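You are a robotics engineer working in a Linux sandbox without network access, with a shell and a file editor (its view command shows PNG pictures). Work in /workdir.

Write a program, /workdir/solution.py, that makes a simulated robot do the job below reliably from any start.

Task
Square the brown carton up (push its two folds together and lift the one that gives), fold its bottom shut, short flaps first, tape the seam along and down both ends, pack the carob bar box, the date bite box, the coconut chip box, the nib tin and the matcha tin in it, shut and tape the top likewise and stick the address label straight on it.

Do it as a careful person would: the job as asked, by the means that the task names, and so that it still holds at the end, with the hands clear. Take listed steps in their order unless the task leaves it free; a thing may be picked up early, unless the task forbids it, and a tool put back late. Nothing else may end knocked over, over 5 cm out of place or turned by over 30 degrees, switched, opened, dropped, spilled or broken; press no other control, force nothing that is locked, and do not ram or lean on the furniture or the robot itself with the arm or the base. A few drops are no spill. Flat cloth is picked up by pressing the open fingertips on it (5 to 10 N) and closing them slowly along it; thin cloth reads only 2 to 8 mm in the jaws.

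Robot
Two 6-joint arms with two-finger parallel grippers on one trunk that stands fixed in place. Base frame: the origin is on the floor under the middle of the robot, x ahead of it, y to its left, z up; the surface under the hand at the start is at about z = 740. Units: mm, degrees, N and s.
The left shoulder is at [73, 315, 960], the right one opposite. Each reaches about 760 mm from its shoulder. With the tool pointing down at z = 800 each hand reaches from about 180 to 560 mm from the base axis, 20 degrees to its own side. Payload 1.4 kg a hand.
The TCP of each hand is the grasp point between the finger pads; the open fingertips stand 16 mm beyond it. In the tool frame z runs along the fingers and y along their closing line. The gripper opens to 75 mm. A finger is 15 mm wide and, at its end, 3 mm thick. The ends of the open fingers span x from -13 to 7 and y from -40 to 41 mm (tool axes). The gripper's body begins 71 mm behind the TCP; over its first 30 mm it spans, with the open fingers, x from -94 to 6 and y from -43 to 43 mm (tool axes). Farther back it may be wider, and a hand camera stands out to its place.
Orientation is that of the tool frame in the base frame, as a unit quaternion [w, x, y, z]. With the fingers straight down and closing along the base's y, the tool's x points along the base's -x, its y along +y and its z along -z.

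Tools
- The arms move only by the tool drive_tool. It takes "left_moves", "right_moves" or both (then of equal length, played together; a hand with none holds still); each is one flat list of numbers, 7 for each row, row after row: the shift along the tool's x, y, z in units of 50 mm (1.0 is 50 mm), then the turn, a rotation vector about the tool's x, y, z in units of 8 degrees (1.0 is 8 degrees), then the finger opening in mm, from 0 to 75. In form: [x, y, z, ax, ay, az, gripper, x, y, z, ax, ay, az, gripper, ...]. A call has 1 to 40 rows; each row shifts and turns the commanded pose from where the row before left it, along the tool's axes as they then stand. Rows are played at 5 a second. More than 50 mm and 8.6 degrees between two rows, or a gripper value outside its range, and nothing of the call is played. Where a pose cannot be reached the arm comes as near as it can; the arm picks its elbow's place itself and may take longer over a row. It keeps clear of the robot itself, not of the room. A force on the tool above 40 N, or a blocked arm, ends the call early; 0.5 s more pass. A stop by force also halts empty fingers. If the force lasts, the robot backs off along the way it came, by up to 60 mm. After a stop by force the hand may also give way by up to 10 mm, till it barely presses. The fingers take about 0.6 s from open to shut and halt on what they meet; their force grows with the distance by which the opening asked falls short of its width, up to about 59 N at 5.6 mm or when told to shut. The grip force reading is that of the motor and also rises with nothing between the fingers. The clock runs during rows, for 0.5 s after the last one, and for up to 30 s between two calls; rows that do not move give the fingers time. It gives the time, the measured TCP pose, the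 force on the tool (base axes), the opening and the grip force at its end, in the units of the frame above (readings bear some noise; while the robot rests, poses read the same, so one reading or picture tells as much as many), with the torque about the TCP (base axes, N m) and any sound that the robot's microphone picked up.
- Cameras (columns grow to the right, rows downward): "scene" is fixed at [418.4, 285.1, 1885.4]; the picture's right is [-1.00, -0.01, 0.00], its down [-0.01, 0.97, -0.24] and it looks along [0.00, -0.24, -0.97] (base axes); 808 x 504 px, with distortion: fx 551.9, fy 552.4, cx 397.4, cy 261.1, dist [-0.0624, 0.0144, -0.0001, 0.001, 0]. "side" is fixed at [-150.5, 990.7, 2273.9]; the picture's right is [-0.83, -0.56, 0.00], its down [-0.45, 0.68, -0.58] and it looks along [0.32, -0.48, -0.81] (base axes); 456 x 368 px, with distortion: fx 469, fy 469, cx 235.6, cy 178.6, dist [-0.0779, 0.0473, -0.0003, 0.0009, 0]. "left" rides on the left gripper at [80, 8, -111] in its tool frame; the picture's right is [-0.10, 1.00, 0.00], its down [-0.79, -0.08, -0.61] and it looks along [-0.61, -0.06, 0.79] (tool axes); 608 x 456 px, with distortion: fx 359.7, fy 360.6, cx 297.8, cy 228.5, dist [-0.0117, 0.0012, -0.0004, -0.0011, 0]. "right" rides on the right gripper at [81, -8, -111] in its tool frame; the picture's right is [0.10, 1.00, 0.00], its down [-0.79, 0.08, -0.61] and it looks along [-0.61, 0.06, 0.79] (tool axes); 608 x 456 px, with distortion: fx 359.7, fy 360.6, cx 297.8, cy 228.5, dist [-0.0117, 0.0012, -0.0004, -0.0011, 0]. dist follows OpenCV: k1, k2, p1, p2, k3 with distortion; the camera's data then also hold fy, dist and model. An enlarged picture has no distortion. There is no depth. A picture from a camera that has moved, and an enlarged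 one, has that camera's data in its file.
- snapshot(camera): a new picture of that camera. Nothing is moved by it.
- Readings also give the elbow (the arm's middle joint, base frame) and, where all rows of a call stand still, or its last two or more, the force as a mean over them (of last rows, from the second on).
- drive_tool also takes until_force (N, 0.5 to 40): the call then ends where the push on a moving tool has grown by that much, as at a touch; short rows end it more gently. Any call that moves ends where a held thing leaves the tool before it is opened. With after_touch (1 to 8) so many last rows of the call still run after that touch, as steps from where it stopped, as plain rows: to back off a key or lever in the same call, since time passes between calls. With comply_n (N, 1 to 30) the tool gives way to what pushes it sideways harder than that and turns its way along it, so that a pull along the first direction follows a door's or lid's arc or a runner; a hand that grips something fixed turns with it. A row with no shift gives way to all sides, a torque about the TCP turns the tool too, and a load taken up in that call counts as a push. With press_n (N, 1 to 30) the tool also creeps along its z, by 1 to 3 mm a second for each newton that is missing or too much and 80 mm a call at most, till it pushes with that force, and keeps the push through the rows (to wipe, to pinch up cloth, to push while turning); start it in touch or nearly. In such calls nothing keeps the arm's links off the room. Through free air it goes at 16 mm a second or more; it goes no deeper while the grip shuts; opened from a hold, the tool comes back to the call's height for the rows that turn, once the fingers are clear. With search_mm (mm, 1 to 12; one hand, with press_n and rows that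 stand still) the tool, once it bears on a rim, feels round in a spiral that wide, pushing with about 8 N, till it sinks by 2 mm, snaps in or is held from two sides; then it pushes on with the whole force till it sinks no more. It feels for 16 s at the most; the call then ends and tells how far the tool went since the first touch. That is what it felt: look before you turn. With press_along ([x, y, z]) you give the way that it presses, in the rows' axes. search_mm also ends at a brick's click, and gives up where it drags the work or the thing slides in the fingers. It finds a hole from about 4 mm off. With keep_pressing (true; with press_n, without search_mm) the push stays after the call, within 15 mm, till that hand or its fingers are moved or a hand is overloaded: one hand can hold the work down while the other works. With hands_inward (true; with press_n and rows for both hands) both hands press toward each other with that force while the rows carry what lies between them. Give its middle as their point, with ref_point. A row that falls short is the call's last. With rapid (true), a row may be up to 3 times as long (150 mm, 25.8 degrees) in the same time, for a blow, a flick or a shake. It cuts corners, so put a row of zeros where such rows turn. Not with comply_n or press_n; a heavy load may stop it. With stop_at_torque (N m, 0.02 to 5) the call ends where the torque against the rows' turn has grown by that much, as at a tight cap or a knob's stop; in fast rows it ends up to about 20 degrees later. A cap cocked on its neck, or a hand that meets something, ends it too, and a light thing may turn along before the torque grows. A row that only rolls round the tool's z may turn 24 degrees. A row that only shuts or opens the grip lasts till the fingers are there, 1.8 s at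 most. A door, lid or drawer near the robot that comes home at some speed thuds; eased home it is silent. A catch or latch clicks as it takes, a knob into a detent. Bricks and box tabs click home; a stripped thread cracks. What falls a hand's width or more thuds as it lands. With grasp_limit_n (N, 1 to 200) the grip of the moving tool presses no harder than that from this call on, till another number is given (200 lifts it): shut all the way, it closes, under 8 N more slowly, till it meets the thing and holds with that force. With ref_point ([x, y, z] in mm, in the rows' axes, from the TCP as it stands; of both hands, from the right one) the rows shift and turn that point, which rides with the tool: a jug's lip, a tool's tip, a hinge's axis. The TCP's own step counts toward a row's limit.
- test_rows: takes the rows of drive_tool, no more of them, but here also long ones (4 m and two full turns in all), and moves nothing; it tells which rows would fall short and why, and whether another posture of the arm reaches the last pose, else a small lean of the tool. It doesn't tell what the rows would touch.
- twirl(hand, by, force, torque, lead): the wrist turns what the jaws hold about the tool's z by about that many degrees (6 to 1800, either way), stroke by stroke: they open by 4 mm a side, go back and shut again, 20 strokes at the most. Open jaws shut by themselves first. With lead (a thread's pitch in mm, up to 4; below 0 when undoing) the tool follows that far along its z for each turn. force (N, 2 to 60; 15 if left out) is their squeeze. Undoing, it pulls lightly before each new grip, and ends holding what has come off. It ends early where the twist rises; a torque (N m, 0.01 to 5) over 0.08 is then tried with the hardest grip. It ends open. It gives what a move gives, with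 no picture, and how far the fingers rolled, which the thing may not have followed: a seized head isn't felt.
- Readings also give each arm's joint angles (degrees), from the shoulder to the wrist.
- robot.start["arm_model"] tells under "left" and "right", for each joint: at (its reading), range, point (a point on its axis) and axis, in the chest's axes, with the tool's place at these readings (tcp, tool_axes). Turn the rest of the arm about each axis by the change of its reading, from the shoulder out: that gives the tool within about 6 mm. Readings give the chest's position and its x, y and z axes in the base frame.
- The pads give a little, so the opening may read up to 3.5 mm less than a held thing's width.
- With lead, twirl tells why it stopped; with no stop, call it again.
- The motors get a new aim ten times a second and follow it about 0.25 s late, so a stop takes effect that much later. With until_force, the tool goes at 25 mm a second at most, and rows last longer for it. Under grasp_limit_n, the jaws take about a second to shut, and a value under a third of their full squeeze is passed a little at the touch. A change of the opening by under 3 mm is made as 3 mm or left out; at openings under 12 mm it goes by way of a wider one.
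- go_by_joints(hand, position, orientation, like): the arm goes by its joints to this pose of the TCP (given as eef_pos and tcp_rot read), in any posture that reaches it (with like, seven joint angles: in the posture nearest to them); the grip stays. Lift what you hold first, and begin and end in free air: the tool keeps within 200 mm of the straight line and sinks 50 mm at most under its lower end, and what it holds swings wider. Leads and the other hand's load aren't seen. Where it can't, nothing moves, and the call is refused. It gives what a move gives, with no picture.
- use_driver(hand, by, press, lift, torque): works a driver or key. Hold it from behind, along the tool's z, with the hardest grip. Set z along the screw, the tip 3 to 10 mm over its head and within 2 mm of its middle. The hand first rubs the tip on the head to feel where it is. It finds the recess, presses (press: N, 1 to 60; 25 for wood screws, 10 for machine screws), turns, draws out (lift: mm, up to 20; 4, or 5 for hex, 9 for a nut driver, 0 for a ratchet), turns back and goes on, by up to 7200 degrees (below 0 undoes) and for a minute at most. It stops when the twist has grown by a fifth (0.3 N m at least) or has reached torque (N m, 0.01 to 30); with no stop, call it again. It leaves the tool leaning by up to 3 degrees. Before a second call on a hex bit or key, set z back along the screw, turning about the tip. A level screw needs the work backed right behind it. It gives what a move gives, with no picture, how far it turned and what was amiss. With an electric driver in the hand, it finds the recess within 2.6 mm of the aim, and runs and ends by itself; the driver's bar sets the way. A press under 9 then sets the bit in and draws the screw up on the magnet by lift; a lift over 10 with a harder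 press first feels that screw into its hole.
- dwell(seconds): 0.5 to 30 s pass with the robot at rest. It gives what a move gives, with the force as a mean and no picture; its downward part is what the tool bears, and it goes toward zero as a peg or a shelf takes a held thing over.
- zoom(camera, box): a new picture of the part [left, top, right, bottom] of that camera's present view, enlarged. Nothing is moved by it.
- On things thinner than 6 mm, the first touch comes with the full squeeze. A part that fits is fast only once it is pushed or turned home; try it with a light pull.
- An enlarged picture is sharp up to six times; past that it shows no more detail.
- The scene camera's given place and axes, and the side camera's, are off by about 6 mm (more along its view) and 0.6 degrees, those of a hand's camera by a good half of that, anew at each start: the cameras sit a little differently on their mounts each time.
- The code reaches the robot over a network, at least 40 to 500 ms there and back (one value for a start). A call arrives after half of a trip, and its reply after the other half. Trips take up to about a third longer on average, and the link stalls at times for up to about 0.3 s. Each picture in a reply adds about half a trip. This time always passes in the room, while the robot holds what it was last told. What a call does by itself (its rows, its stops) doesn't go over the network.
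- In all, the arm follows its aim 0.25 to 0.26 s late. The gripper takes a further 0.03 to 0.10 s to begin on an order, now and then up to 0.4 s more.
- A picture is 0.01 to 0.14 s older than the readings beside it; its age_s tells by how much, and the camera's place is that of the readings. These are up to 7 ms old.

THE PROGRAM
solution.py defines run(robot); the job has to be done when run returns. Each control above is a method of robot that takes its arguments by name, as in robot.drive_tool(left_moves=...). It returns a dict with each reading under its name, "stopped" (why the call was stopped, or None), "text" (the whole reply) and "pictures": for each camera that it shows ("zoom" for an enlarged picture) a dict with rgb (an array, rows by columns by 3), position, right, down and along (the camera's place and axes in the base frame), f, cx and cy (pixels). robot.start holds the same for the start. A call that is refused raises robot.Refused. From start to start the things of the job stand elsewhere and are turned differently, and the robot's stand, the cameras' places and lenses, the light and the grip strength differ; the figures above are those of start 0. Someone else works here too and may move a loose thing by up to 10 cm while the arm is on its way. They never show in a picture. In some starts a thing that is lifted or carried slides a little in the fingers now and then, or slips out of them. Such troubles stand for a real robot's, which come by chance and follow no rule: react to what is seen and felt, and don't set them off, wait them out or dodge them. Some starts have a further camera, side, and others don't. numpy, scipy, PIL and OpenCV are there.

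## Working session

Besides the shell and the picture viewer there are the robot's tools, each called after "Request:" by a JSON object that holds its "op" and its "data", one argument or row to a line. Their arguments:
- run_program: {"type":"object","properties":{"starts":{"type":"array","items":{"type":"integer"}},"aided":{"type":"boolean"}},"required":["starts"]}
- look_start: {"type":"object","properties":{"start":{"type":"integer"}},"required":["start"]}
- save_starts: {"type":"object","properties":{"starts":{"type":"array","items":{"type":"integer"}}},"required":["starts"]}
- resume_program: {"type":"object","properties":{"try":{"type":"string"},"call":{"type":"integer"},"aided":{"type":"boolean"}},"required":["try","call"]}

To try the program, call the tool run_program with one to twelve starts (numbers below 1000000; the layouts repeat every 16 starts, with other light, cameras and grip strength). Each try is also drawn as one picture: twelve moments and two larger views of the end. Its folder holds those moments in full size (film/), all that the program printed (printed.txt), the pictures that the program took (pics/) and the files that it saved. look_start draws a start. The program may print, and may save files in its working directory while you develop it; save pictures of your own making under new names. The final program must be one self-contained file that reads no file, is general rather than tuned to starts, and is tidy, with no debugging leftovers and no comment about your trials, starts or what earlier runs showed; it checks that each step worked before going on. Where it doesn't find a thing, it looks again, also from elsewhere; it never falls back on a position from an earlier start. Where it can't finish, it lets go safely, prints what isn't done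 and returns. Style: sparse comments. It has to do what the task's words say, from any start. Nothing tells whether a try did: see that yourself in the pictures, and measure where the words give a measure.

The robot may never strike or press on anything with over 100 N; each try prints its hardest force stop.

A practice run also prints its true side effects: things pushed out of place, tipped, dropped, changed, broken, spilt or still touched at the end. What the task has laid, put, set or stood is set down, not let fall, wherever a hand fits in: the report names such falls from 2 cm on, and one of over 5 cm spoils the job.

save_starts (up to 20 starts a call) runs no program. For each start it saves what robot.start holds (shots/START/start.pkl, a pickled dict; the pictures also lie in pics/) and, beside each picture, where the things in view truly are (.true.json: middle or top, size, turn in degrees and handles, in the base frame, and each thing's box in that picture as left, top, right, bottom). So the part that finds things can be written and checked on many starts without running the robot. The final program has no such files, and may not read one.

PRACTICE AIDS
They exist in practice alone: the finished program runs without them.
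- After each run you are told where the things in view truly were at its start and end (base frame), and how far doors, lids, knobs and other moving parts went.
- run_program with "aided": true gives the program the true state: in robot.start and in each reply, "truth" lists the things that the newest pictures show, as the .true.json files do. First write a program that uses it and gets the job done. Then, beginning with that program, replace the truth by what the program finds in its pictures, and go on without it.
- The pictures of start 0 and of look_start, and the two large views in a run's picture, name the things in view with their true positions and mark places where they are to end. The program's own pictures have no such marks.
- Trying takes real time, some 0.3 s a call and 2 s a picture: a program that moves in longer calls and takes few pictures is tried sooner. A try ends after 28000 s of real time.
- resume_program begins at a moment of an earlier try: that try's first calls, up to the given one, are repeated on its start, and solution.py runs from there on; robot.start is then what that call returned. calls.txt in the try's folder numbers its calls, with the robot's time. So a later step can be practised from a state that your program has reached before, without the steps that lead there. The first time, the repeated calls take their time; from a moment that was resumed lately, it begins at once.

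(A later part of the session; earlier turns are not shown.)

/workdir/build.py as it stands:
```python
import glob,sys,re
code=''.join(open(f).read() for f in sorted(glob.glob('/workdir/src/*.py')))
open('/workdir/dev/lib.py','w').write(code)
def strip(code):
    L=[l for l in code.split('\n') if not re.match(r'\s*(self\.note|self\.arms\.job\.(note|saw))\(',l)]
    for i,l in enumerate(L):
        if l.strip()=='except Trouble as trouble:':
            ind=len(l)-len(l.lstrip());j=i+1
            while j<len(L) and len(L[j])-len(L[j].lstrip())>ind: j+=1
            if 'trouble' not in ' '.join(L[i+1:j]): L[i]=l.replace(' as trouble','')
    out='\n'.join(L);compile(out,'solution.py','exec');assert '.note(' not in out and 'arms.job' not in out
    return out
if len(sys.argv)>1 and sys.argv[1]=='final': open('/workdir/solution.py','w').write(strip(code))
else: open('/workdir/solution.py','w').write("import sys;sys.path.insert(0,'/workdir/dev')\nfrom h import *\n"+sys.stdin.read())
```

```bash
cd /workdir && ls && wc src/*.py && cat batch.sh && cat dev/h.py
```

```text
batch.sh
build.py
dev
ends.py
lg.sh
mont.py
p.sh
pics
rooms
runs
shots
solution.py
src
src_old1
src_old2
src_old3
src_old4
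src_old5
src_old6
src_old7
start0
top.py
   176    944   5971 src/a_geometry.py
   197   1185   9712 src/b_arms.py
   235   1687  12849 src/c1_view.py
   506   3725  27777 src/c2_eyes.py
   987   5640  48608 src/d_steps.py
  2101  13181 104917 total
#!/bin/bash
cd /workdir; python build.py <<'F'
def run(robot):
    j=Dev(robot);j.quiet='all'
    if j.do(*STEPS): j.view('scene',j.box.at(0,0,100),170,'end')
    else: j.view('scene',j.box.at(0,0,100),230,'end')
F
"""development harness: truth-backed eyes, notes, resume"""
import sys,pickle,glob
from lib import *
import lib
from PIL import Image
np.set_printoptions(precision=1,suppress=True,linewidth=200)
def I(v):
    if isinstance(v,dict): return '/'.join(I(x) for x in v.values())
    if isinstance(v,Place): return I([*v.origin[:2],v.yaw])
    if isinstance(v,str): return v
    return ','.join(str(int(round(x))) for x in np.atleast_1d(v))
Place.__repr__=lambda s:I(s)
sys.path.insert(0,'/workdir/dev')
from core import project,rays,on_plane
def true_flat(T):
    """precise flat pose from all listed parts"""
    M={'brown carton':(0,0),'front top flap':(89,0),'front bottom flap':(-89,0),'back wall':(0,-150),'back top flap':(89,-150),'back bottom flap':(-89,-150),
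       'left wall':(0,35.2),'left top flap':(85,35.2),'left bottom flap':(-85,35.2),'right wall':(0,-185),'right top flap':(85,-185),'right bottom flap':(-85,-185)}
    assert sum(k in T for k in M)>1
    ks=[k for k in M if k in T];A=np.array([complex(*M[k]) for k in ks]);B=np.array([complex(*T[k]['centre'][:2]) for k in ks])
    r=np.sum((B-B.mean())*np.conj(A-A.mean()));r/=abs(r);o=B.mean()-r*A.mean()
    return Place(o.real,o.imag,deg(np.angle(r)))
_sight=lib.sight_flat
def sight_rec(view,flat):
    r=_sight(view,flat);a=DevArms.one
    pickle.dump(dict(flat=flat,r=r,q={h:a.joints(h) for h in SIDE},rgb=cv2.imencode('.jpg',view.rgb,[1,95])[1],open=np.packbits(view.open>0),view={k:getattr(view,k) for k in('position','axes','focal','centre','dist')}),open(f'sight_{a.calls:04d}.pkl','wb'));return r
lib.sight_flat=sight_rec
class DevArms(Arms):
    calls=0;job=None
    def __init__(s,robot): DevArms.one=s;super().__init__(robot);s.truth={};s.take(robot.start)
    def take(s,r):
        for t in r.get('truth') or []: s.truth[t['name'].replace('brown carton ','')]=dict(t,seen=s.calls)
    def call(s,control,**kw):
        s.calls+=1;r=super().call(control,**kw);s.take(r)
        if r.get('stopped'):s.job.note('STOP',r['stopped'][:160])
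        for l in r['text'].split('\n'):
            if control=='drive_tool' and not l.startswith(('left_','right_','chest','time_s','left joints','right joints','truth','stop','heard')): s.job.note('##',l[:200])
        return r
    def move(s,left=None,right=None,**kw):
        for h,W in(('left',left),('right',right)):
            W=[(w[0],s.aim[h][1] if w[1] is None else w[1]) for w in W or [] if w[0] is not None]
            if W and margin(h,W)<2: w=min(W,key=lambda w:ik(h,*w)[1]);s.job.note('!! reach',h,I(margin(h,W)),I(w[0]),I(ik(h,*w)[0]))
        s.job.save();super().move(left,right,**kw);s.job.save()
    def dwell(s,t): super().dwell(t);s.job.save()
class TrueEyes:
    def __init__(s,arms): s.arms=arms
    def snap(s,*cams):
        for c in cams or('scene','side'):
            if c in s.arms.robot.start.get('pictures',{c:0}) or c!='side' or s.arms.robot.start['time_s']>0:
                try:s.arms.call('snapshot',camera=c)
                except Trouble:pass
        return {k:t for k,t in s.arms.truth.items() if t['seen']>=s.arms.calls-1}
    def survey(s):
        s.snap();T=s.arms.truth;g=[V(*T[k]['centre']) for k in('carob bar box','coconut chip box')];b=g[0]+(g[1]-g[0])*110/155
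        s.table_front=b[0]-175;s.free_span=(T['red tape gun']['centre'][1]+90,b[1]-80);s.note('span',s.free_span,s.table_front)
    def note(s,*a):s.arms.job.note(*a)
    def flat(s,guess=None):
        t=s.snap()['brown carton'];p=Place(*t['centre'][:2],wrap(t['yaw']+90));s.note('flat',p);return p
    def gun(s,guess=None):
        s.snap();t=s.arms.truth['red tape gun'];p=Place(*t['centre'][:2],t['yaw']);s.note('gun',p,t['tilt']);return p
    def label(s,guess=None):
        s.snap();t=s.arms.truth['address label'];return Place(*t['centre'][:2],t['yaw']+90)
    def good(s,name):
        s.snap('scene','left');t=s.arms.truth[name];p=Place(*t['centre'][:2],wrap(t['yaw']+90,180) if 'box' in name else 88)
        s.note(name,s.arms.job.box.local(V(*t['centre'])),wrap(t['yaw']+90-s.arms.job.box.yaw,180),t.get('tilt',0),'old'*(t['seen']<s.arms.calls-1));return p
    def fit(s,show=True):
        T=s.snap();M={'brown carton':V(-76.5,0,0),'back wall':V(76.5,0,0),'left wall':V(0,111.5,0),'right wall':V(0,-111.5,0)}
        for e,k0 in(('top',1),('bottom',-1)):
            for n,d in(('front',V(-1,0,0)),('back',V(1,0,0)),('left',V(0,1,0)),('right',V(0,-1,0))):
                k=f'{n} {e} flap'
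                if k in T: a=rad(T[k]['now']);M[k]=d*(V(76.5,111.5,0)-36*np.sin(a))+V(0,0,k0*(51+36*np.cos(a)))
        ks=[k for k in M if k in T];A=np.array([M[k] for k in ks]);B=np.array([T[k]['centre'] for k in ks])
        U,S,Vt=np.linalg.svd((B-B.mean(0)).T@(A-A.mean(0)));R=U@Vt;c=B.mean(0)-R@A.mean(0);yaw=heading(R[:,1])-90
        if show:s.note('box',c,wrap(yaw-45,180)+45,'top',R[:,2]*100,' '.join(''.join(w[0] for w in k.split()[:2])+f"{T[k]['now']:.0f}" for k in sorted(ks,key=lambda x:x.split()[1:2]+[x]) if 'now' in T[k] and k not in('back wall',)))
        s.T=T;return c,wrap(yaw-45,180)+45,R
    def tube(s,guess):
        c,yaw,R=s.fit();return Place(*c[:2],yaw),[s.T[k]['now'] for k in('left wall','right wall','back wall') if k in s.T][0]
    def box(s,guess,top,short,long):
        c,yaw,R=s.fit();assert abs(R[2,2])>.97;return Place(*c[:2],yaw)
class RecEyes(TrueEyes):
    """true eyes that keep the pictures"""
    def rec(s,kind,args,P=None,r=0,cam='scene'):
        a=s.arms;pics={cam:a.call('snapshot',camera=cam)['pictures'][cam]};n0=a.calls
        if r:
            c=pics[cam];uv=project(c,P);k=r*c['f']/((np.array(P)-c['position'])@c['along']);H,W=c['rgb'].shape[:2]
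            box=[int(x) for x in(max(0,uv[0]-k*W/H),max(0,uv[1]-k),min(W,uv[0]+k*W/H),min(H,uv[1]+k))]
            try:pics['zoom']=a.call('zoom',camera=cam,box=box)['pictures']['zoom']
            except Trouble:pass
        T={k:t for k,t in a.truth.items() if t['seen']>=n0}
        pics={k:dict(p,rgb=cv2.imencode('.png',p['rgb'])[1]) for k,p in pics.items()}
        pickle.dump(dict(kind=kind,args=args,pics=pics,truth=T,old=dict(a.truth),now={k:v for k,v in a.now.items() if k not in('pictures','truth')}),open(f'look_{n0:04d}_{kind}.pkl','wb'))
        s.last=T;return T
    def snap(s,*cams): return s.last
    def survey(s):
        s.rec('survey',(),V(430,-20,740),330);s.rec('side',(),cam='side') if 'side' in s.arms.robot.start['pictures'] else 0
        s.rec('survey',());super().survey()
    def flat(s,guess=None):
        s.rec('flat',(guess,),guess.at(0,-75,0) if guess else V(430,-70,740),230);return super().flat()
    def gun(s,guess=None):
        s.rec('gun',(guess,),s.arms.truth['red tape gun']['centre'],170);return super().gun()
    def gun_below(s,guess): s.rec('gun_below',(guess,),cam='right')
    def label(s,guess=None):
        if guess:s.rec('label_near',(guess,),cam='right')
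        else:s.rec('label',(),s.arms.truth['address label']['centre'],110)
        return super().label()
    def good(s,name,guess=None):
        if guess:s.rec('good_below',(name,guess),cam='left')
        else:s.rec('good',(name,),s.arms.truth[name]['centre'],130 if 'carob' in name else 0)
        return super().good(name)
    def tube(s,guess):
        s.rec('tube',(guess,),guess.at(0,0,80),200);return super().tube(guess)
    def box(s,guess,top,short,long):
        s.rec('box',(guess,top,short,long),guess.at(0,0,top*.7),190 if top>150 else 170);return super().box(guess,top,short,long)
STEPS='survey square stand fold_flaps tape turn_over pack fold_flaps tape gun_back stick_label tray_back'.split()
class Dev(Job):
    quiet=()
    def __init__(s,robot,eyes=Eyes):
        old=lib.Arms,lib.Eyes;lib.Arms,lib.Eyes=DevArms,eyes;super().__init__(robot);lib.Arms,lib.Eyes=old;s.arms.job=s
        if robot.start['time_s']>0:
            key=s.key();best=(1e9,None)
            for f in sorted(glob.glob('/workdir/runs/*/state2.pkl'))[::-1][:60]:
                with open(f,'rb') as fh:
                    try:
                        while 1:
                            k,v=pickle.load(fh);e=np.abs(k-key)[1:].sum()+0.1*abs(k-key)[0]
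                            if e<best[0]-1e-6 or (e<best[0]+1e-6 and best[2]==f): best=(e,v,f)
                    except EOFError: pass
            for o,d in zip((s,s.arms,s.eyes),pickle.loads(best[1])): o.__dict__.update(d)
            d=pickle.load(open(glob.glob('/workdir/rooms/%s.pkl'%s.tag)[0],'rb'));s.eyes.fixed=d[1];s.__dict__["room"]=d[0]
            print('resumed at',s.arms.calls,'err',round(best[0],2));assert best[0]<15
    def lab(s,n):
        a=s.arms;s.view('side',s.box.at(-33,10,130),100,n);s.eyes.snap('scene');t=a.truth['address label']
        s.note(n,s.box.local(V(*t['centre'])),wrap(t['yaw']-s.box.yaw,180),t['tilt'],V(*t['foot_top_z'])-846,'tip',s.box.local(a.tip('right')),a.width('right'))
    off=None
    def saw(s,what,cam,view,found,score,least,guess=None):
        a=s.arms;T={k:t for k,t in a.truth.items() if t['seen']>=a.calls-4};out=[];p=found if isinstance(found,Place) else found[0];t=None
        try:
            if what=='flat carton':
                t=true_flat(T)
                if (s.off is None or a.calls<12) and score>least: s.off=p.origin-t.origin
            elif what=='shut carton': found=(found[0],int(found[1]));t=None
            elif 'carton' in what:
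                e=TrueEyes(a);e.snap=lambda *x:T;c,yaw,R=e.fit(False);t=Place(*c[:2],yaw);end='bottom' if R[2,2]<0 else 'top'
                out=['true',' '.join(k.split()[0][0]+I(T[k]['now']) if k in T else '-' for k in ['left wall']+[f'{n} {end} flap' for n in('back','front','left','right')])]+([I(R[:,2]*100)] if abs(R[2,2])<.99 and what=='carton' else [])
            elif what=='below': t=Place(*(guess.origin-s.off)[:2],guess.yaw)
            elif what=='grey board': k=min((T[n] for n in T if 'board' in n),key=lambda k:np.linalg.norm(k['centre']-p.origin));t=Place(*k['centre'][:2],k['yaw']+90)
            else: k=T['red tape gun' if 'gun' in what else what];t=Place(*k['centre'][:2],k['yaw']+(0 if 'gun' in what else 90))
        except Exception as e: pass
        err=['err',I([*(p.origin-s.off-t.origin)[:2],wrap(p.yaw-t.yaw,180)])] if t and s.off is not None else []
        s.note('saw' if score>least else 'MISSED',what,cam or 'hand',p,*([] if p is found else found[1:]),'%.2f'%score,*err,*out)
        pickle.dump(dict(what=what,cam=cam,found=found,score=score,guess=guess,truth=T,top=s.top,off=s.off,rgb=cv2.imencode('.png',view.rgb)[1],open=np.packbits(view.open>0),
            view={k:getattr(view,k) for k in('position','axes','focal','centre','dist')}),open(f'saw_{a.calls:04d}_{what.split()[-1] if what!="flat carton" else "flat"}.pkl','wb'))
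    def look_round(s):
        import uuid;s.tag=uuid.uuid4().hex;pickle.dump((None,s.eyes.fixed),open('/workdir/rooms/%s.pkl'%s.tag,'wb'));super().look_round()
    def __setattr__(s,k,v):
        s.__dict__[k]=v
        if k=='room' and v is not None: pickle.dump((v,s.eyes.fixed),open('/workdir/rooms/%s.pkl'%s.tag,'wb'))
    def state(s,name,cam=None,r=230,z=150):
        a=s.arms;n=a.calls
        if cam: s.view(cam,s.box.at(0,0,z),r,name)
        for c in s.eyes.fixed:
            if c!=cam: a.call('snapshot',camera=c)
        T={k:t for k,t in a.truth.items() if t['seen']>n};e=TrueEyes(a);e.snap=lambda *x:T;c,yaw,R=e.fit(False);end='bottom' if R[2,2]<0.5 else 'top'
        w=[T[k]['now'] for k in('left wall','right wall') if k in T]+[180-T[k]['now'] for k in('back wall',) if k in T]
        print(name,f'#{n}',I(c+s.off-V(0,0,740)),I(yaw),'up',I(R[:,2]*100),'wall',I(w[:1]),' '.join(k[0]+I(T[k]['now']) if k in T else '-' for k in [f'{n} {end} flap' for n in('back','front','left','right')]))
    def trace(s,every=1,cam=None,**kw):
        a=s.arms;old=a.move;k=[0]
        def move(*x,**y):
            old(*x,**y);k[0]+=1
            if k[0]%every==0: s.state('t%02d'%k[0],cam,**kw)
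        a.move=move
    def key(s): n=s.arms.now;return np.r_[n['time_s'],n['left_eef_pos'],n['right_eef_pos']]
    def save(s):
        v=[{k:x for k,x in o.__dict__.items() if k not in('arms','eyes','robot','now','job','quiet','cams','note','last','room','fixed','move')} for o in(s,s.arms,s.eyes)]
        with open('state2.pkl','ab') as f: pickle.dump((s.key(),pickle.dumps(v)),f)
    def note(s,*a):
        t=' '.join([f'#{s.arms.calls}',*[I(x) for x in a]]);open('log.txt','a').write(t+'\n')
        if a[:2]==('FAILED','END') or (a[0] not in s.quiet and s.quiet!='all'): print(t)
    def do(s,*names):
        for n in names:
            try: n() if callable(n) else getattr(s,n)()
            except Trouble as e:
                import traceback;s.note('FAILED','END',str(e),str([f.name for f in traceback.extract_tb(e.__traceback__)][1:]));return False
            s.save();open('log.txt','a').write(f"== {getattr(n,'__name__',n)} done #{s.arms.calls} t{s.arms.now['time_s']:.0f}\n")
        return True
    def view(s,cam,P,r,name):
        if not hasattr(s,'cams'): s.cams={}
        if cam in SIDE or cam not in s.cams: s.cams[cam]=s.arms.call('snapshot',camera=cam)['pictures'][cam]
        c=p=s.cams[cam]
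        if r:
            uv=project(c,P);k=max(15,r*c['f']/((np.array(P)-c['position'])@c['along']));H,W=c['rgb'].shape[:2];uv=np.clip(uv,20,[W-20,H-20])
            p=s.arms.call('zoom',camera=cam,box=[int(x) for x in(max(0,uv[0]-k),max(0,uv[1]-k),min(W,uv[0]+k),min(H,uv[1]+k))])['pictures']['zoom']
        Image.fromarray(p['rgb']).save(name+'.png');pickle.dump((p,dict(s.arms.truth),{k:v for k,v in s.arms.now.items() if k not in('pictures','truth')}),open(name+'.pkl','wb'))
    def test(s,hand,w):
        a=s.arms;p,R=links(hand,a.build[hand].joints(*w[:2]))[4:];p0,R0=a.sent[hand]
        t=a.call('test_rows',**{hand+'_moves':np.r_[R0.T@(p-p0)/50,rotvec(R0.T@R)/8,w[2] or 70].tolist()})['text']
        return t
    def ends(s):
        """turns the finished carton so that the hands' cameras see both ends"""
        a=s.arms;s.view('scene',s.box.at(0,0,100),150,'end');b=s.box;g=Place(400,-20,10)
        c=b.at(0,-55,0);R=rz(-50)@ry(-12)@DOWN
        def w(t,z): return c+rz(b.yaw-t)@V(-88,145,z)-16*R[:,2],R,0
        a.go('left',w(-10,170),by_joints=True);a.go('left',w(-10,45),speed=12);a.go('left',*[w(t,45) for t in range(0,56,5)],speed=8)
        a.go('left',w(45,45),w(45,170),speed=12);a.park();g=Place(*(c+rz(b.yaw-52)@V(0,55,0))[:2],b.yaw-52)
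        for h,k in SIDE.items():
            R=rz(g.yaw-k*65)@ry(-28)@DOWN;p=g.at(0,113*k,50)-R@(V(80,8*k,-111)+250*V(-.39,0,.92))
            a.go(h,(p,R,75),by_joints=True,hold=3);s.view(h,None,0,'end_'+h);a.park(h)
```

```bash
cd /workdir && sed -n 1,520p src/d_steps.py
```

```text
FOLD_AT = Place(388, -8, 13)  # both hands reach the short flaps here
TAPE_AT = Place(445, -20, 60)  # here the gun passes the holding arm
ASIDE = Place(325, -100, 13), Place(428, -90, 53)  # the same, where the goods had to make way
ROLLER, ROLL = V(141.5, -50.5, 0), V(37, 8.5, 0)  # in the gun's frame
GUN_Z = 37
TURN_GRIP, TAPE_GRIP = V(-52, -17.5, 0), V(-38, -17.5, 0)
TAPE_HAND = ry(-10) @ DOWN @ rz(180)
CLAMP_HAND = {"left": rz(210) @ ry(-60) @ DOWN @ rz(-45), "right": rz(15) @ ry(-55) @ DOWN @ rz(100)}
# Where each good goes in the carton (across, along, underside), and the hand's pitch as it takes and leaves it
STOW = {"carob bar box": (33, -30, 8, 14, 14), "date bite box": (-33, -30, 8, 14, 14),
        "coconut chip box": (-31, -28, 44, 14, 14), "nib tin": (31, -57, 40, 20, 24), "matcha tin": (31, 1, 40, 16, 5)}
LABEL_HAND, LABEL_X = ry(-63) @ DOWN @ rz(-90), -29
PAD = 7  # from a fingertip's middle to what it touches
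FLAP_END = 90, 60  # place and pitch of a pinch that keeps the hand clear of the other flaps
FOLDED = 33  # a flap that has been folded springs back no farther
HOLD = 21  # N with which the left hand keeps the carton down


def along_seam(pitch, lean=0):
    """Fingers closing across the seam, pointing away from its near end and, by lean, to the near side."""
    return rz(-90) @ rx(-lean) @ ry(-pitch) @ DOWN


def on_flap(half, angle, r, off):
    """Outward and upward place of a point that stands off a flap's outer face."""
    a = rad(angle)
    return half - r * np.sin(a) + off * np.cos(a), r * np.cos(a) + off * np.sin(a)


def drawn_in(hand, p, R, opening=None):
    """The waypoint, moved toward the shoulder till it is within reach."""
    way = (shoulder(hand) - p) * V(1, 1, 0)
    return next(((p + k * way, R, opening) for k in np.linspace(0, 0.4, 21) if ik(hand, p + k * way, R)[1] > 3), (p, R, opening))


def poking(hand, tip, lean=0, roll=0):
    """Waypoint of shut fingertips at a point, leaning the more the farther out it is."""
    far = tip - shoulder(hand)
    R = rz(heading(far)) @ rx(lean) @ ry(-np.interp(np.hypot(*far[:2]), [400, 540], [12, 26])) @ DOWN @ rz(roll)
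    return tip - 16 * R[:, 2], R, 0


def off_platform(p, R):
    """How far the gripper's body stays from the robot's platform."""
    points = p + block(np.linspace(-94, 6, 6), (-43, 43), (-71, -100)) @ R.T
    return np.linalg.norm(points - np.clip(points, PLATFORM[0], PLATFORM[-1]), axis=1).min()


def miss(place, goal):
    return np.linalg.norm(place.origin - goal.origin) + 1.5 * abs(place.yaw - goal.yaw)


def shoves(board, pattern):
    """Pushes on a board's edges at which a fingertip does not slip: where the board ends, the spot, its normal, the way."""
    for turn in (0, 90, 180, 270):
        frame, (depth, width) = board.moved(yaw=turn), np.abs(pattern.solids[0][0] @ rz(turn))[:2]
        for lever, slant, by in grid((0.8, 0.2), (48, 12), (45, 15)) + V(0, 0, 60):
            arm, way = frame.axes @ V(-depth, lever * width, 0), rz(frame.yaw + slant) @ V(by, 0, 0)
            spin = np.cross(arm, way) / (95 ** 2 + arm @ arm)
            shift = way - np.cross(spin, arm)
            if abs(wrap(heading(shift) - frame.yaw)) < 28:
                yield Place(*(board.origin + shift)[:2], board.yaw + deg(spin[2])), board.origin + arm, frame.axes[:, 0], way


class Job:
    def __init__(self, robot):
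        self.arms = Arms(robot)
        self.eyes = Eyes(self.arms)
        self.top, self.flaps = TALL, np.zeros(4)
        self.gun = self.board_home = self.tray_home = None
        self.gun_held, self.goods = False, {}

    def calibrate(self):
        for _ in range(3):
            learnt = all(self.eyes.calibrate(h, self.box) for h in SIDE)
            self.box, before = self.eyes.flat(self.box), self.box
            if learnt and self.box.near(before, 3, 1):
                self.room = Room(self.eyes.look("scene"), self.box)
                return
        raise Trouble("the hands' cameras did not see the carton well")

    def see_goods(self, near):
        """Also gives the place of the board under them."""
        for i, name in enumerate(GOODS):
            rough = self.eyes.good(name, near, 220 if i else 300)
            near = self.goods[name] = self.eyes.good(name, rough, 20)
        carob, _, coconut, *_ = (good.origin for good in self.goods.values())
        return Place(*carob[:2], heading(coconut - carob)).moved(x=110)

    def look_round(self):
        self.eyes.clear_the_view()
        self.arms.park()
        self.box = self.eyes.first_flat()
        self.tray = self.see_goods(Place(400, 200, 90))

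    def survey(self):
        self.look_round()
        right_side, places = self.tray.moved(y=-670), (FOLD_AT, TAPE_AT)
        if self.tray.near(TAPE_AT, 130, 360):
            self.clear_the_middle()
            self.draw_out()
            places = ASIDE
        self.take_stock(right_side, places)

    def take_stock(self, right_side, places):
        eyes = self.eyes
        self.calibrate()
        walls = rim((-80, 80), (-114, 114))
        self.fold_at = self.room.nearest(places[0], walls)
        self.tape_at = self.room.nearest(places[1], np.vstack([walls, rim((-25, 25), (-195, 0))]))
        self.gun = self.gun_home = eyes.gun(eyes.gun(right_side.moved(x=-20), 330))
        self.label = eyes.label(eyes.label(Place(*self.gun.origin[:2], right_side.yaw).moved(x=180), 330))
        self.note("places", self.fold_at, self.tape_at, self.arms.rest["left"][0], self.arms.rest["right"][0])

    def clear_the_middle(self):
        """Pushes the goods' board from where the hands have to work to the table's near left corner."""
        self.calibrate()
        home = self.tray_home = self.see_goods(self.tray)
        x, y = (max(by for by in range(0, 145, 3) if not by or self.room.inside(home.at(*by * way)) > spare)
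                for way, spare in ((V(-1, 0, 0), 38), (V(0, 1, 0), 48)))
        self.note("corner", x, y)
        self.tray = self.move_board(TRAY, home, home.moved(-x, y, 32), self.see_goods)

    def draw_out(self):
        """Draws the flat carton out from under the robot's platform."""
        for _ in range(4):
            self.box = self.eyes.flat(self.box, 80)
            middle = self.box.moved(y=-75)
            if middle.origin[0] > 300:
                return
            end = Place(*ASIDE[0].at(0, -90, 0)[:2], middle.yaw)
            self.attempt(self.slide, middle, end, {"right": 125 * unit(end.origin - middle.origin)}, 10)
            self.box = middle.towards(end, 0.7).moved(y=75)
        raise Trouble("the flat carton would not come out")

    def withdraw(self):
        """Lets go of the carton and takes the hands out of the way."""
        arms = self.arms
        arms.untrim()
        for h in SIDE:
            p, R = arms.pose(h)
            if np.linalg.norm(p - arms.rest[h][0]) > 60:
                with suppress(Trouble):
                    arms.go(h, (p, R, max(arms.grip[h], 30)), push=FREE[h], speed=99, spin=20, hold=3)
                    back = p - 55 * R[:, 2] + 15 * UP
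                    arms.go(h, (back, R, None), (V(*back[:2], max(back[2], TABLE + self.top + 95)), R, None), speed=15, hold=0)
        arms.park()

    def attempt(self, action, *arguments):
        """Tells whether the action ran to its end; if it did not, the hands are taken away."""
        try:
            action(*arguments)
            return True
        except Trouble as trouble:
            self.note("FAILED", action.__name__, str(trouble)[:90])
            self.withdraw()
            return False

    def see_box(self, guess=None, flaps=None):
        """The flaps are taken to stand as expected, or else as they last did."""
        likely = [self.flaps] if flaps is None else [V(*flaps), self.flaps]
        self.box, self.shear, self.flaps = self.eyes.box(guess or self.box, self.top, likely)

    def slide(self, start, end, spots, force):
        """Slides the flat carton's middle from start to end under fingertips that stand off it by spots."""
        arms = self.arms

        def tips(k, up):
            middle, turn = start.towards(end, k).at(0, 0, 9 + up), rz((k - 0.5) * (end.yaw - start.yaw))
            return {h: poking(h, middle + turn @ spot) for h, spot in spots.items()}

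        arms.move(**both(tips(0, 110)), by_joints=True, hold=0)
        arms.move(**both(tips(0, 25)), hold=0)
        arms.move(**both(tips(0, 3)), speed=6, hold=0)
        arms.move(push={h: -force * UP for h in spots})
        way = {h: tips(1, 0)[h][0] - tips(0, 0)[h][0] for h in spots}
        push = {h: force * (0.7 * w / max(np.linalg.norm(w), 10) - 0.9 * UP) for h, w in way.items()}
        arms.move(**both(*[tips(k, 3) for k in np.linspace(0, 1, 7)[1:]]), speed=7, push=push, hold=3)
        for _ in range(2):
            for h in spots:
                arms.trim(h, [UP], 0.8)
            arms.move(push=push)
        self.note("slide lag", *[arms.aim[h][0] - arms.pose(h)[0] for h in spots])
        arms.untrim()
        arms.move(push=FREE)
        arms.move(**both(tips(1, 25), tips(1, 110)), speed=20, hold=0)
        arms.park()

    def shove(self, hand, spot, normal, way):
        """Pushes on a board's edge with the back of a finger, as hard as it takes. The finger slides on the table, if that is there."""
        arms, start, away = self.arms, spot - 20 * normal, heading(spot - shoulder(hand))
        slant, ahead, length = heading(normal) - away, unit(way), np.linalg.norm(way)

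        def tip(point, z):
            return poking(hand, point + z * UP, 22 * np.sin(rad(slant)), wrap(90 - slant - away / 3, 180) + away / 3)

        arms.go(hand, tip(start, 110), by_joints=True, hold=0)
        arms.go(hand, tip(start, 20), speed=15)
        arms.settle(hand)
        arms.go(hand, tip(start, -12), speed=4)
        z, down, held = (0, 0.3, [ahead, UP]) if arms.tip(hand)[2] > TABLE - 6 else (3, 0, [ahead])
        arms.go(hand, tip(start, z), tip(spot, z), speed=4)
        done, force = 0, 3
        while done < length - 4 and force < 15 and arms.tip(hand)[2] < TABLE + 9:
            goal = min(done + 13, length + 3)
            arms.go(hand, tip(spot - 4 * normal + goal * ahead, z), speed=5, hold=1, ramp=2, push=force * (ahead - down * UP))
            done = (arms.tip(hand) - spot + 4 * normal) @ ahead
            force = max(1, force + 0.15 * (goal - done - 3))
            self.note("shove", goal, done, force * 10, arms.aim[hand][0] - arms.pose(hand)[0], arms.tip(hand), z)
            arms.trim(hand, held, 0.3)
        back = (arms.tip(hand) - 15 * normal) * V(1, 1, 0) + TABLE * UP
        arms.untrim(hand)
        arms.go(hand, tip(back, 12), tip(back, 110), speed=10, hold=0, push=FREE[hand])
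        arms.park(hand)

    def move_board(self, pattern, board, goal, see=None):
        """Gives the place that the board has got to. Pushes along an arm are shunned, as the finger digs in or jumps."""
        def cost(shove):
            end, hand, spot, normal, way = shove
            start = spot - 20 * normal
            on_card = np.all(np.abs(self.box.moved(y=-75).local(start))[:2] < (135, 195))
            awkward = any(p[0] < 265 or np.linalg.norm((p - shoulder(hand))[:2]) > 565 for p in (start, spot + way))
            lengthwise = abs(np.cos(rad(heading(way) - heading(spot + way / 2 - shoulder(hand)))))
            return miss(end, goal) + 25 * on_card + 500 * awkward + 200 * max(0, lengthwise - 0.6)

        for _ in range(12):
            end, *push = min(((end, hand, *push) for end, *push in shoves(board, pattern) for hand in SIDE), key=cost)
            self.note("plan", board, end, goal, *push)
            if miss(board, goal) < 18 or miss(end, goal) > miss(board, goal) - 7:
                break
            self.attempt(self.shove, *push)
            board = board.towards(end, 0.7)
            board = see(board) if see else self.eyes.board(pattern, board)
        if not board.near(goal, 35, 18):
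            raise Trouble("a board would not move")
        return board

    def move_gun_board(self, goal):
        self.board = self.move_board(GUN_BOARD, self.board, goal)
        self.gun = self.eyes.gun(self.board.moved(yaw=10))

    def make_room(self):
        if self.board_home:
            raise Trouble("there is no room to square the carton")
        self.board = self.board_home = self.eyes.board(GUN_BOARD, self.gun.moved(yaw=-10))
        self.move_gun_board(self.board.moved(y=-70))
        self.box = self.eyes.flat(self.box)
        self.room = Room(self.eyes.look("scene"), self.box)

    def board_back(self):
        if self.board_home:
            self.board = self.eyes.board(GUN_BOARD, self.board)
            self.move_gun_board(self.board_home)

    def lay_out(self):
        """Slides the flat carton to where it can be squared. If it is cramped, the gun's board makes way."""
        for _ in range(12):
            middle = self.box.moved(y=-75)
            if self.room.slack(middle.numbers()) >= 0:
                return
            end = self.room.next_slide(middle)
            if end is None:
                self.make_room()
                continue
            self.note("slide", end.moved(y=75))
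            self.attempt(self.slide, middle, end, {h: V(0, 95 * s, 0) for h, s in SIDE.items()}, 4)
            self.box = self.eyes.flat(middle.towards(end, 0.7).moved(y=75), 60)
        raise Trouble("the flat carton would not slide into place")

    def raise_fold(self, lean, rise, force):
        """Pushes the folds together and swings the one that rises over, a little past square."""
        arms, flat = self.arms, self.box
        C = flat.axes

        def folds(gap, z):
            return {"left": flat.tip(0, 115 + gap, z[0], rx(-22) @ rz(25) @ ry(-10) @ DOWN, 0),
                    "right": flat.tip(0, -265 - gap, z[1], rx(-lean) @ rz(-25 * (lean < 0)) @ ry(-10) @ DOWN, 0)}

        def squeeze(left, down, right):
            return {"left": C @ V(0, -left, -down), "right": C @ V(0, right, 0)}

        def backstop(t):
            k = np.clip((t - 24) / 48, 0, 1)
            return flat.tip(0, 115, floor[0], rx(-22 - 13 * k) @ rz(25 - 25 * k) @ ry(-10) @ DOWN)

        def lifter(t):
            slant = np.interp(t, [39, 72, 102], [8, 20, 12])
            over = rx(-max(slant, t - 90)) @ UP * np.clip((t - 15) * 0.7, 0, 20)
            return flat.tip(*V(0, -113, floor[1]) + rx(-t) @ V(0, -150, 0) - over, rx(-slant) @ ry(-10 - t / 9) @ DOWN)

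        def swing(start, end, force, hold=0):
            ts = np.linspace(start, end, abs(end - start) // 3 + 1)[1:]
            diagonal = unit(V(0, 220 + 150 * np.cos(rad(end)), -150 * np.sin(rad(end))))
            arms.move(left=[backstop(t) for t in ts], right=[lifter(t) for t in ts], hold=hold,
                      push={"left": C @ V(0, -0.7 * force, -5), "right": force * C @ diagonal})

        arms.move(**both(folds(12, (150, 150))), by_joints=True, hold=0)
        arms.move(**both(folds(12, (22, 22))))
        arms.move(**both(folds(12, (-3, -3))), speed=4)
        floor = V(*[arms.tip(h)[2] - TABLE for h in SIDE])
        z = floor + V(0, rise)
        arms.move(**both(folds(12, z)), speed=3)
        arms.move(**both(folds(0, z)), speed=4, push=squeeze(4, 3, 3))
        arms.move(hold=3, push=squeeze(12, 6, 13))
        self.note("folds", floor, *[flat.local(arms.tip(h)) for h in SIDE])
        if np.linalg.norm(arms.tip("left") - arms.tip("right")) < 352:
            raise Trouble("a finger slipped over the fold")
        arms.move(**both(folds(0, z + V(0, 8))), speed=2, hold=3, ramp=6, push=squeeze(0.86 * force, 0.37 * force, force))
        self.note("squeezed", *[flat.local(arms.tip(h)) for h in SIDE], *[arms.now[h + "_wrist_force"] for h in SIDE])
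        arms.go("right", folds(-3, z + V(0, 32))["right"], speed=3, hold=0)
        swing(15, 24, 10)
        swing(24, 51, 4)
        swing(51, 72, 3, 2)
        self.note("lag", (arms.aim["right"][0] - arms.pose("right")[0]) @ C)
        lag = (arms.aim["right"][0] - arms.pose("right")[0]) @ C[:, 1]
        if lag > 32:
            swing(72, 15, 3)
        if not 0 < lag < 32:
            raise Trouble("the fold did not rise")
        swing(72, 114, 4)
        arms.shift("right", C @ V(0, 44, -32), speed=6)
        arms.dwell(12)
        self.note("over", *[flat.local(arms.tip(h)) for h in SIDE])
        p, stop = arms.aim["right"][0], backstop(114)[0]
        arms.go("right", (p + C @ V(0, -110, 50), None, None), (p + C @ V(0, -210, 60), None, None),
                speed=12, hold=0, push=FREE["right"])
        arms.move(push=FREE)
        arms.move(left=[(stop + C @ V(0, 20, 30), None, None), (stop + C @ V(0, 70, 170), None, None)],
                  right=[(p + C @ V(0, -220, 115), None, None)], hold=0)
        arms.park()

    def square(self):
        for way in ((-12, 5, 28), (-12, 4, 33), (10, 0, 30), (-12, 6, 35), (-12, 3, 30), (10, 1, 35), (-12, 7, 33), (-12, 5, 38)):
            self.lay_out()
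            if self.attempt(self.raise_fold, *way):
                with suppress(Trouble):
                    self.box, angle = self.eyes.tube(self.box)
                    if abs(angle - 90) < 18:
                        break
            self.box = self.eyes.flat(self.box, 60)
        else:
            raise Trouble("the carton would not open")
        self.board_back()

    def shut_on(self, hand, what, least, most, limit=200):
        self.arms.fingers(hand, 0, hold=3 if limit == 200 else 5, grasp_limit_n=limit)
        self.note(what, self.arms.width(hand))
        if not least < self.arms.width(hand) < most:
            raise Trouble(f"the {hand} hand missed the {what}")

    def swing_up(self, goal):
        """Lifts the lying carton by its upper bottom flap and stands it bottom up."""
        arms, tube = self.arms, self.box

        def hand(pitch):
            return ry(-pitch) @ DOWN @ rz(-90)

        def holding(x, z):
            return goal.tip(*V(x, 0, z) - 35 * hand(20)[:, 2], hand(20))

        A = hand(45)
        inward, across = A[:, 2], unit(V(1, 0, 1))
        edge = V(-125.5, 0, 155) + 40 * inward + 20 * across
        arms.go("right", tube.tip(*edge - 90 * inward + 40 * UP, A, 75), by_joints=True, hold=0)
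        arms.go("right", tube.tip(*edge - 60 * inward, A), tube.tip(*edge, A), speed=15)
        arms.go("right", tube.tip(*edge + 72 * across, A), speed=12, hold=0)
        self.shut_on("right", "flap", 1.2, 8)
        arms.go("right", holding(-65, 245), speed=14, spin=4)
        arms.go("right", *[holding(228 * np.sin(rad(a)) - 75, 228 * np.cos(rad(a))) for a in (10, 20, 30, 41)], speed=12)
        arms.fingers("right", 75)
        arms.shift("right", 10 * UP - 75 * arms.aim["right"][1][:, 2])
        arms.park()

    def stand(self):
        goal = self.fold_at.moved(x=5, y=-5, yaw=-2)
        for _ in range(4):
            done = self.attempt(self.swing_up, goal)
            if not done:
                with suppress(Trouble):
                    self.box = self.eyes.tube(self.box)[0]
                    continue
            with suppress(Trouble):
                return self.see_box(goal)
            self.box = self.eyes.tube(self.box)[0]
        raise Trouble("the carton would not stand up")

    def pinch(self, place, y, pitch, lean, r, opening=None):
        """The left hand's fingers astride the far long flap, r from its crease."""
        return place.tip(*V(76.7, y, self.top - 2) + ry(-lean) @ V(0, 0, r), along_seam(pitch, -lean), opening)

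    def take_flap(self, y, pitch, lean, r):
        arms = self.arms
        arms.go("left", self.pinch(self.box, y + 25, pitch, lean, 112, 62), by_joints=True, hold=0)
        arms.go("left", self.pinch(self.box, y, pitch, lean, r, 62 if lean < 30 else 36), speed=12)
        arms.settle("left")
        self.shut_on("left", "flap", 1.2, 8)

    def tow(self, goal, *hold):
        self.arms.go("left", *[self.pinch(self.box.towards(goal, k), *hold) for k in (0.25, 0.5, 0.75, 1)], speed=8, spin=3)
        self.arms.settle("left")
        self.box = goal

    def leave_flap(self, y, pitch, lean, r):
        self.arms.fingers("left", 40)
        self.arms.untrim("left")
        self.arms.go("left", self.pinch(self.box, y + 25, pitch, lean, 112), speed=12, hold=0)

    def drag(self, goal):
        hold = (40, 35, self.flaps[0], 45) if self.flaps[2] < 40 else (*FLAP_END, self.flaps[0], 45)
        self.take_flap(*hold)
        self.tow(goal, *hold)
        self.leave_flap(*hold)
        self.arms.park("left")

    def place(self, goal, mm=15, degrees=5):
        """Moves the open carton by its far long flap."""
        for i in range(4):
            if self.box.near(goal, mm + 4 * i, degrees + i):
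                return
            self.attempt(self.drag, goal)
            self.see_box()
        if not self.box.near(goal, mm + 20, degrees + 6):
            raise Trouble("the carton would not move into place")

    def fold(self, fingers, half, hinge, end, start=0, brace=0):
        """Folds flaps inward under the given fingers, with a push that follows the angle and radius that they read.

        The other hand, if one folds alone, holds against it and presses down by brace. Gives the way back.
        """
        arms, box = self.arms, self.box
        out = {h: SIDE[h] * (V(0, 1, 0) if half > 100 else V(1, 0, 0)) for h in fingers}

        def radius(a):
            return np.interp(a, [30, 90], [58, 50])

        def tips(a, away=0, up=0):
            x, z = on_flap(half, a, radius(a), PAD)
            return {h: box.tip(*spot + out[h] * (x + away) + UP * (hinge + z + up), attitude, grip)
                    for h, (spot, attitude, grip) in fingers.items()}

        arms.move(**both(tips(start, 22, 50)), by_joints=True, hold=0)
        arms.move(**both(tips(start, 22)), speed=10)
        arms.settle(*fingers)
        arms.move(**both(tips(start)), speed=10)
        force, angle, stalled = {h: V(2, 0) for h in fingers}, dict.fromkeys(fingers, start), 0
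        while min(angle.values()) < end and stalled < 5:
            least = min(angle.values())
            goal = min(least + 14, end + 9)
            c, s = np.cos(rad(goal - 6)), np.sin(rad(goal - 6))
            push = {h: box.axes @ (f[0] * (-c * out[h] - s * UP) + f[1] * (c * UP - s * out[h])) for h, f in force.items()}
            push.update({h: -sum(push.values()) * V(0.7, 0.7, 0) - brace * UP for h in SIDE if h not in fingers})
            arms.move(**both(tips(goal)), speed=8, hold=1, ramp=2, push=push)
            for h in fingers:
                p = box.local(arms.tip(h)) - fingers[h][0]
                x, z = half - p @ out[h], p[2] - hinge
                r = np.hypot(x, z)
                angle[h] = deg(np.arctan2(x, z) + np.arcsin(min(1, PAD / r)))
                force[h] = np.clip(force[h] + V((goal - angle[h] - 3) * 0.22, (radius(angle[h]) - r) * 0.2), [1, -5], [20, 6])
            self.note("fold", goal, angle, force)
            stalled = stalled + 1 if min(angle.values()) < least + 1.5 else 0
        return both(tips(end - 20, 0, 4), tips(45, 10, 20), tips(20, 10, 55))

    def leave_folds(self, way_back):
        self.arms.untrim()
        self.arms.move(**way_back, speed=15, hold=0, push=FREE)
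        self.arms.park()

    def fold_short(self):
        """Two spread fingertips on each flap also keep the walls square."""
        fingers = {h: (V(0, 0, 0), rz(90 - 90 * s) @ along_seam(27), 52) for h, s in SIDE.items()}
        self.leave_folds(self.fold(fingers, 111.7, self.top - 5.7, 97))

    def trap_short(self):
        """Presses the short flaps flat and, as they would spring back, bends the far long flap over their edges."""
        arms, box = self.arms, self.box

        def bridge(z):
            return box.tip(-14, 59, self.top + z, ry(-12) @ rz(6) @ along_seam(-39), 0)

        arms.go("right", bridge(105), by_joints=True, hold=0)
        arms.go("right", bridge(62), speed=15)
        arms.settle("right")
        arms.go("right", bridge(2), speed=8, push=-5 * UP, ramp=9)
        arms.settle("right")
        self.take_flap(*FLAP_END, self.flaps[0], 42)
        arms.go("left", *[self.pinch(box, *FLAP_END, lean, 42) for lean in (15, 28)], spin=4)
        arms.untrim("right")
        arms.go("right", bridge(40), speed=12, hold=0, push=FREE["right"])
        arms.shift("right", box.axes @ V(-10, -50, 70), hold=0)
        arms.park("right")

    def crease_far(self):
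        """Bends the far long flap so far that, let go, it keeps the short ones down."""
        def lean_to(*leans, hold=0):
            self.arms.go("left", *[self.pinch(self.box, *FLAP_END, lean, 42) for lean in leans], spin=4, hold=hold)

        self.trap_short()
        lean_to(40, 50)
        self.tow(self.tape_at, *FLAP_END, 50, 42)
        lean_to(60, 70, hold=20)
        lean_to(56, 42, 28, hold=2)
        self.leave_flap(*FLAP_END, 28, 42)
        self.arms.park("left")

    def fold_long(self):
        """The far flap goes first, against a brace on the near wall; pressed flat, it frees the near one of the short ones."""
        arms, (far, near) = self.arms, self.flaps[:2]

        def wall(away, up=0):
            return self.box.tip(-78.5 - PAD - away, 0, self.top - 28 + up, ry(-50) @ DOWN, 70)

        arms.go("right", wall(45, 70), by_joints=True, hold=0)
        arms.go("right", wall(18), speed=15)
        arms.settle("right")
        arms.go("right", wall(0), speed=6)
        way_back = self.fold({"left": (V(0, 0, 0), along_seam(27, 25), 0)}, 76.7, self.top - 2, 81, far - 3)
        arms.move(push={"left": -16 * UP, "right": FREE["right"]})
        arms.untrim("right")
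```

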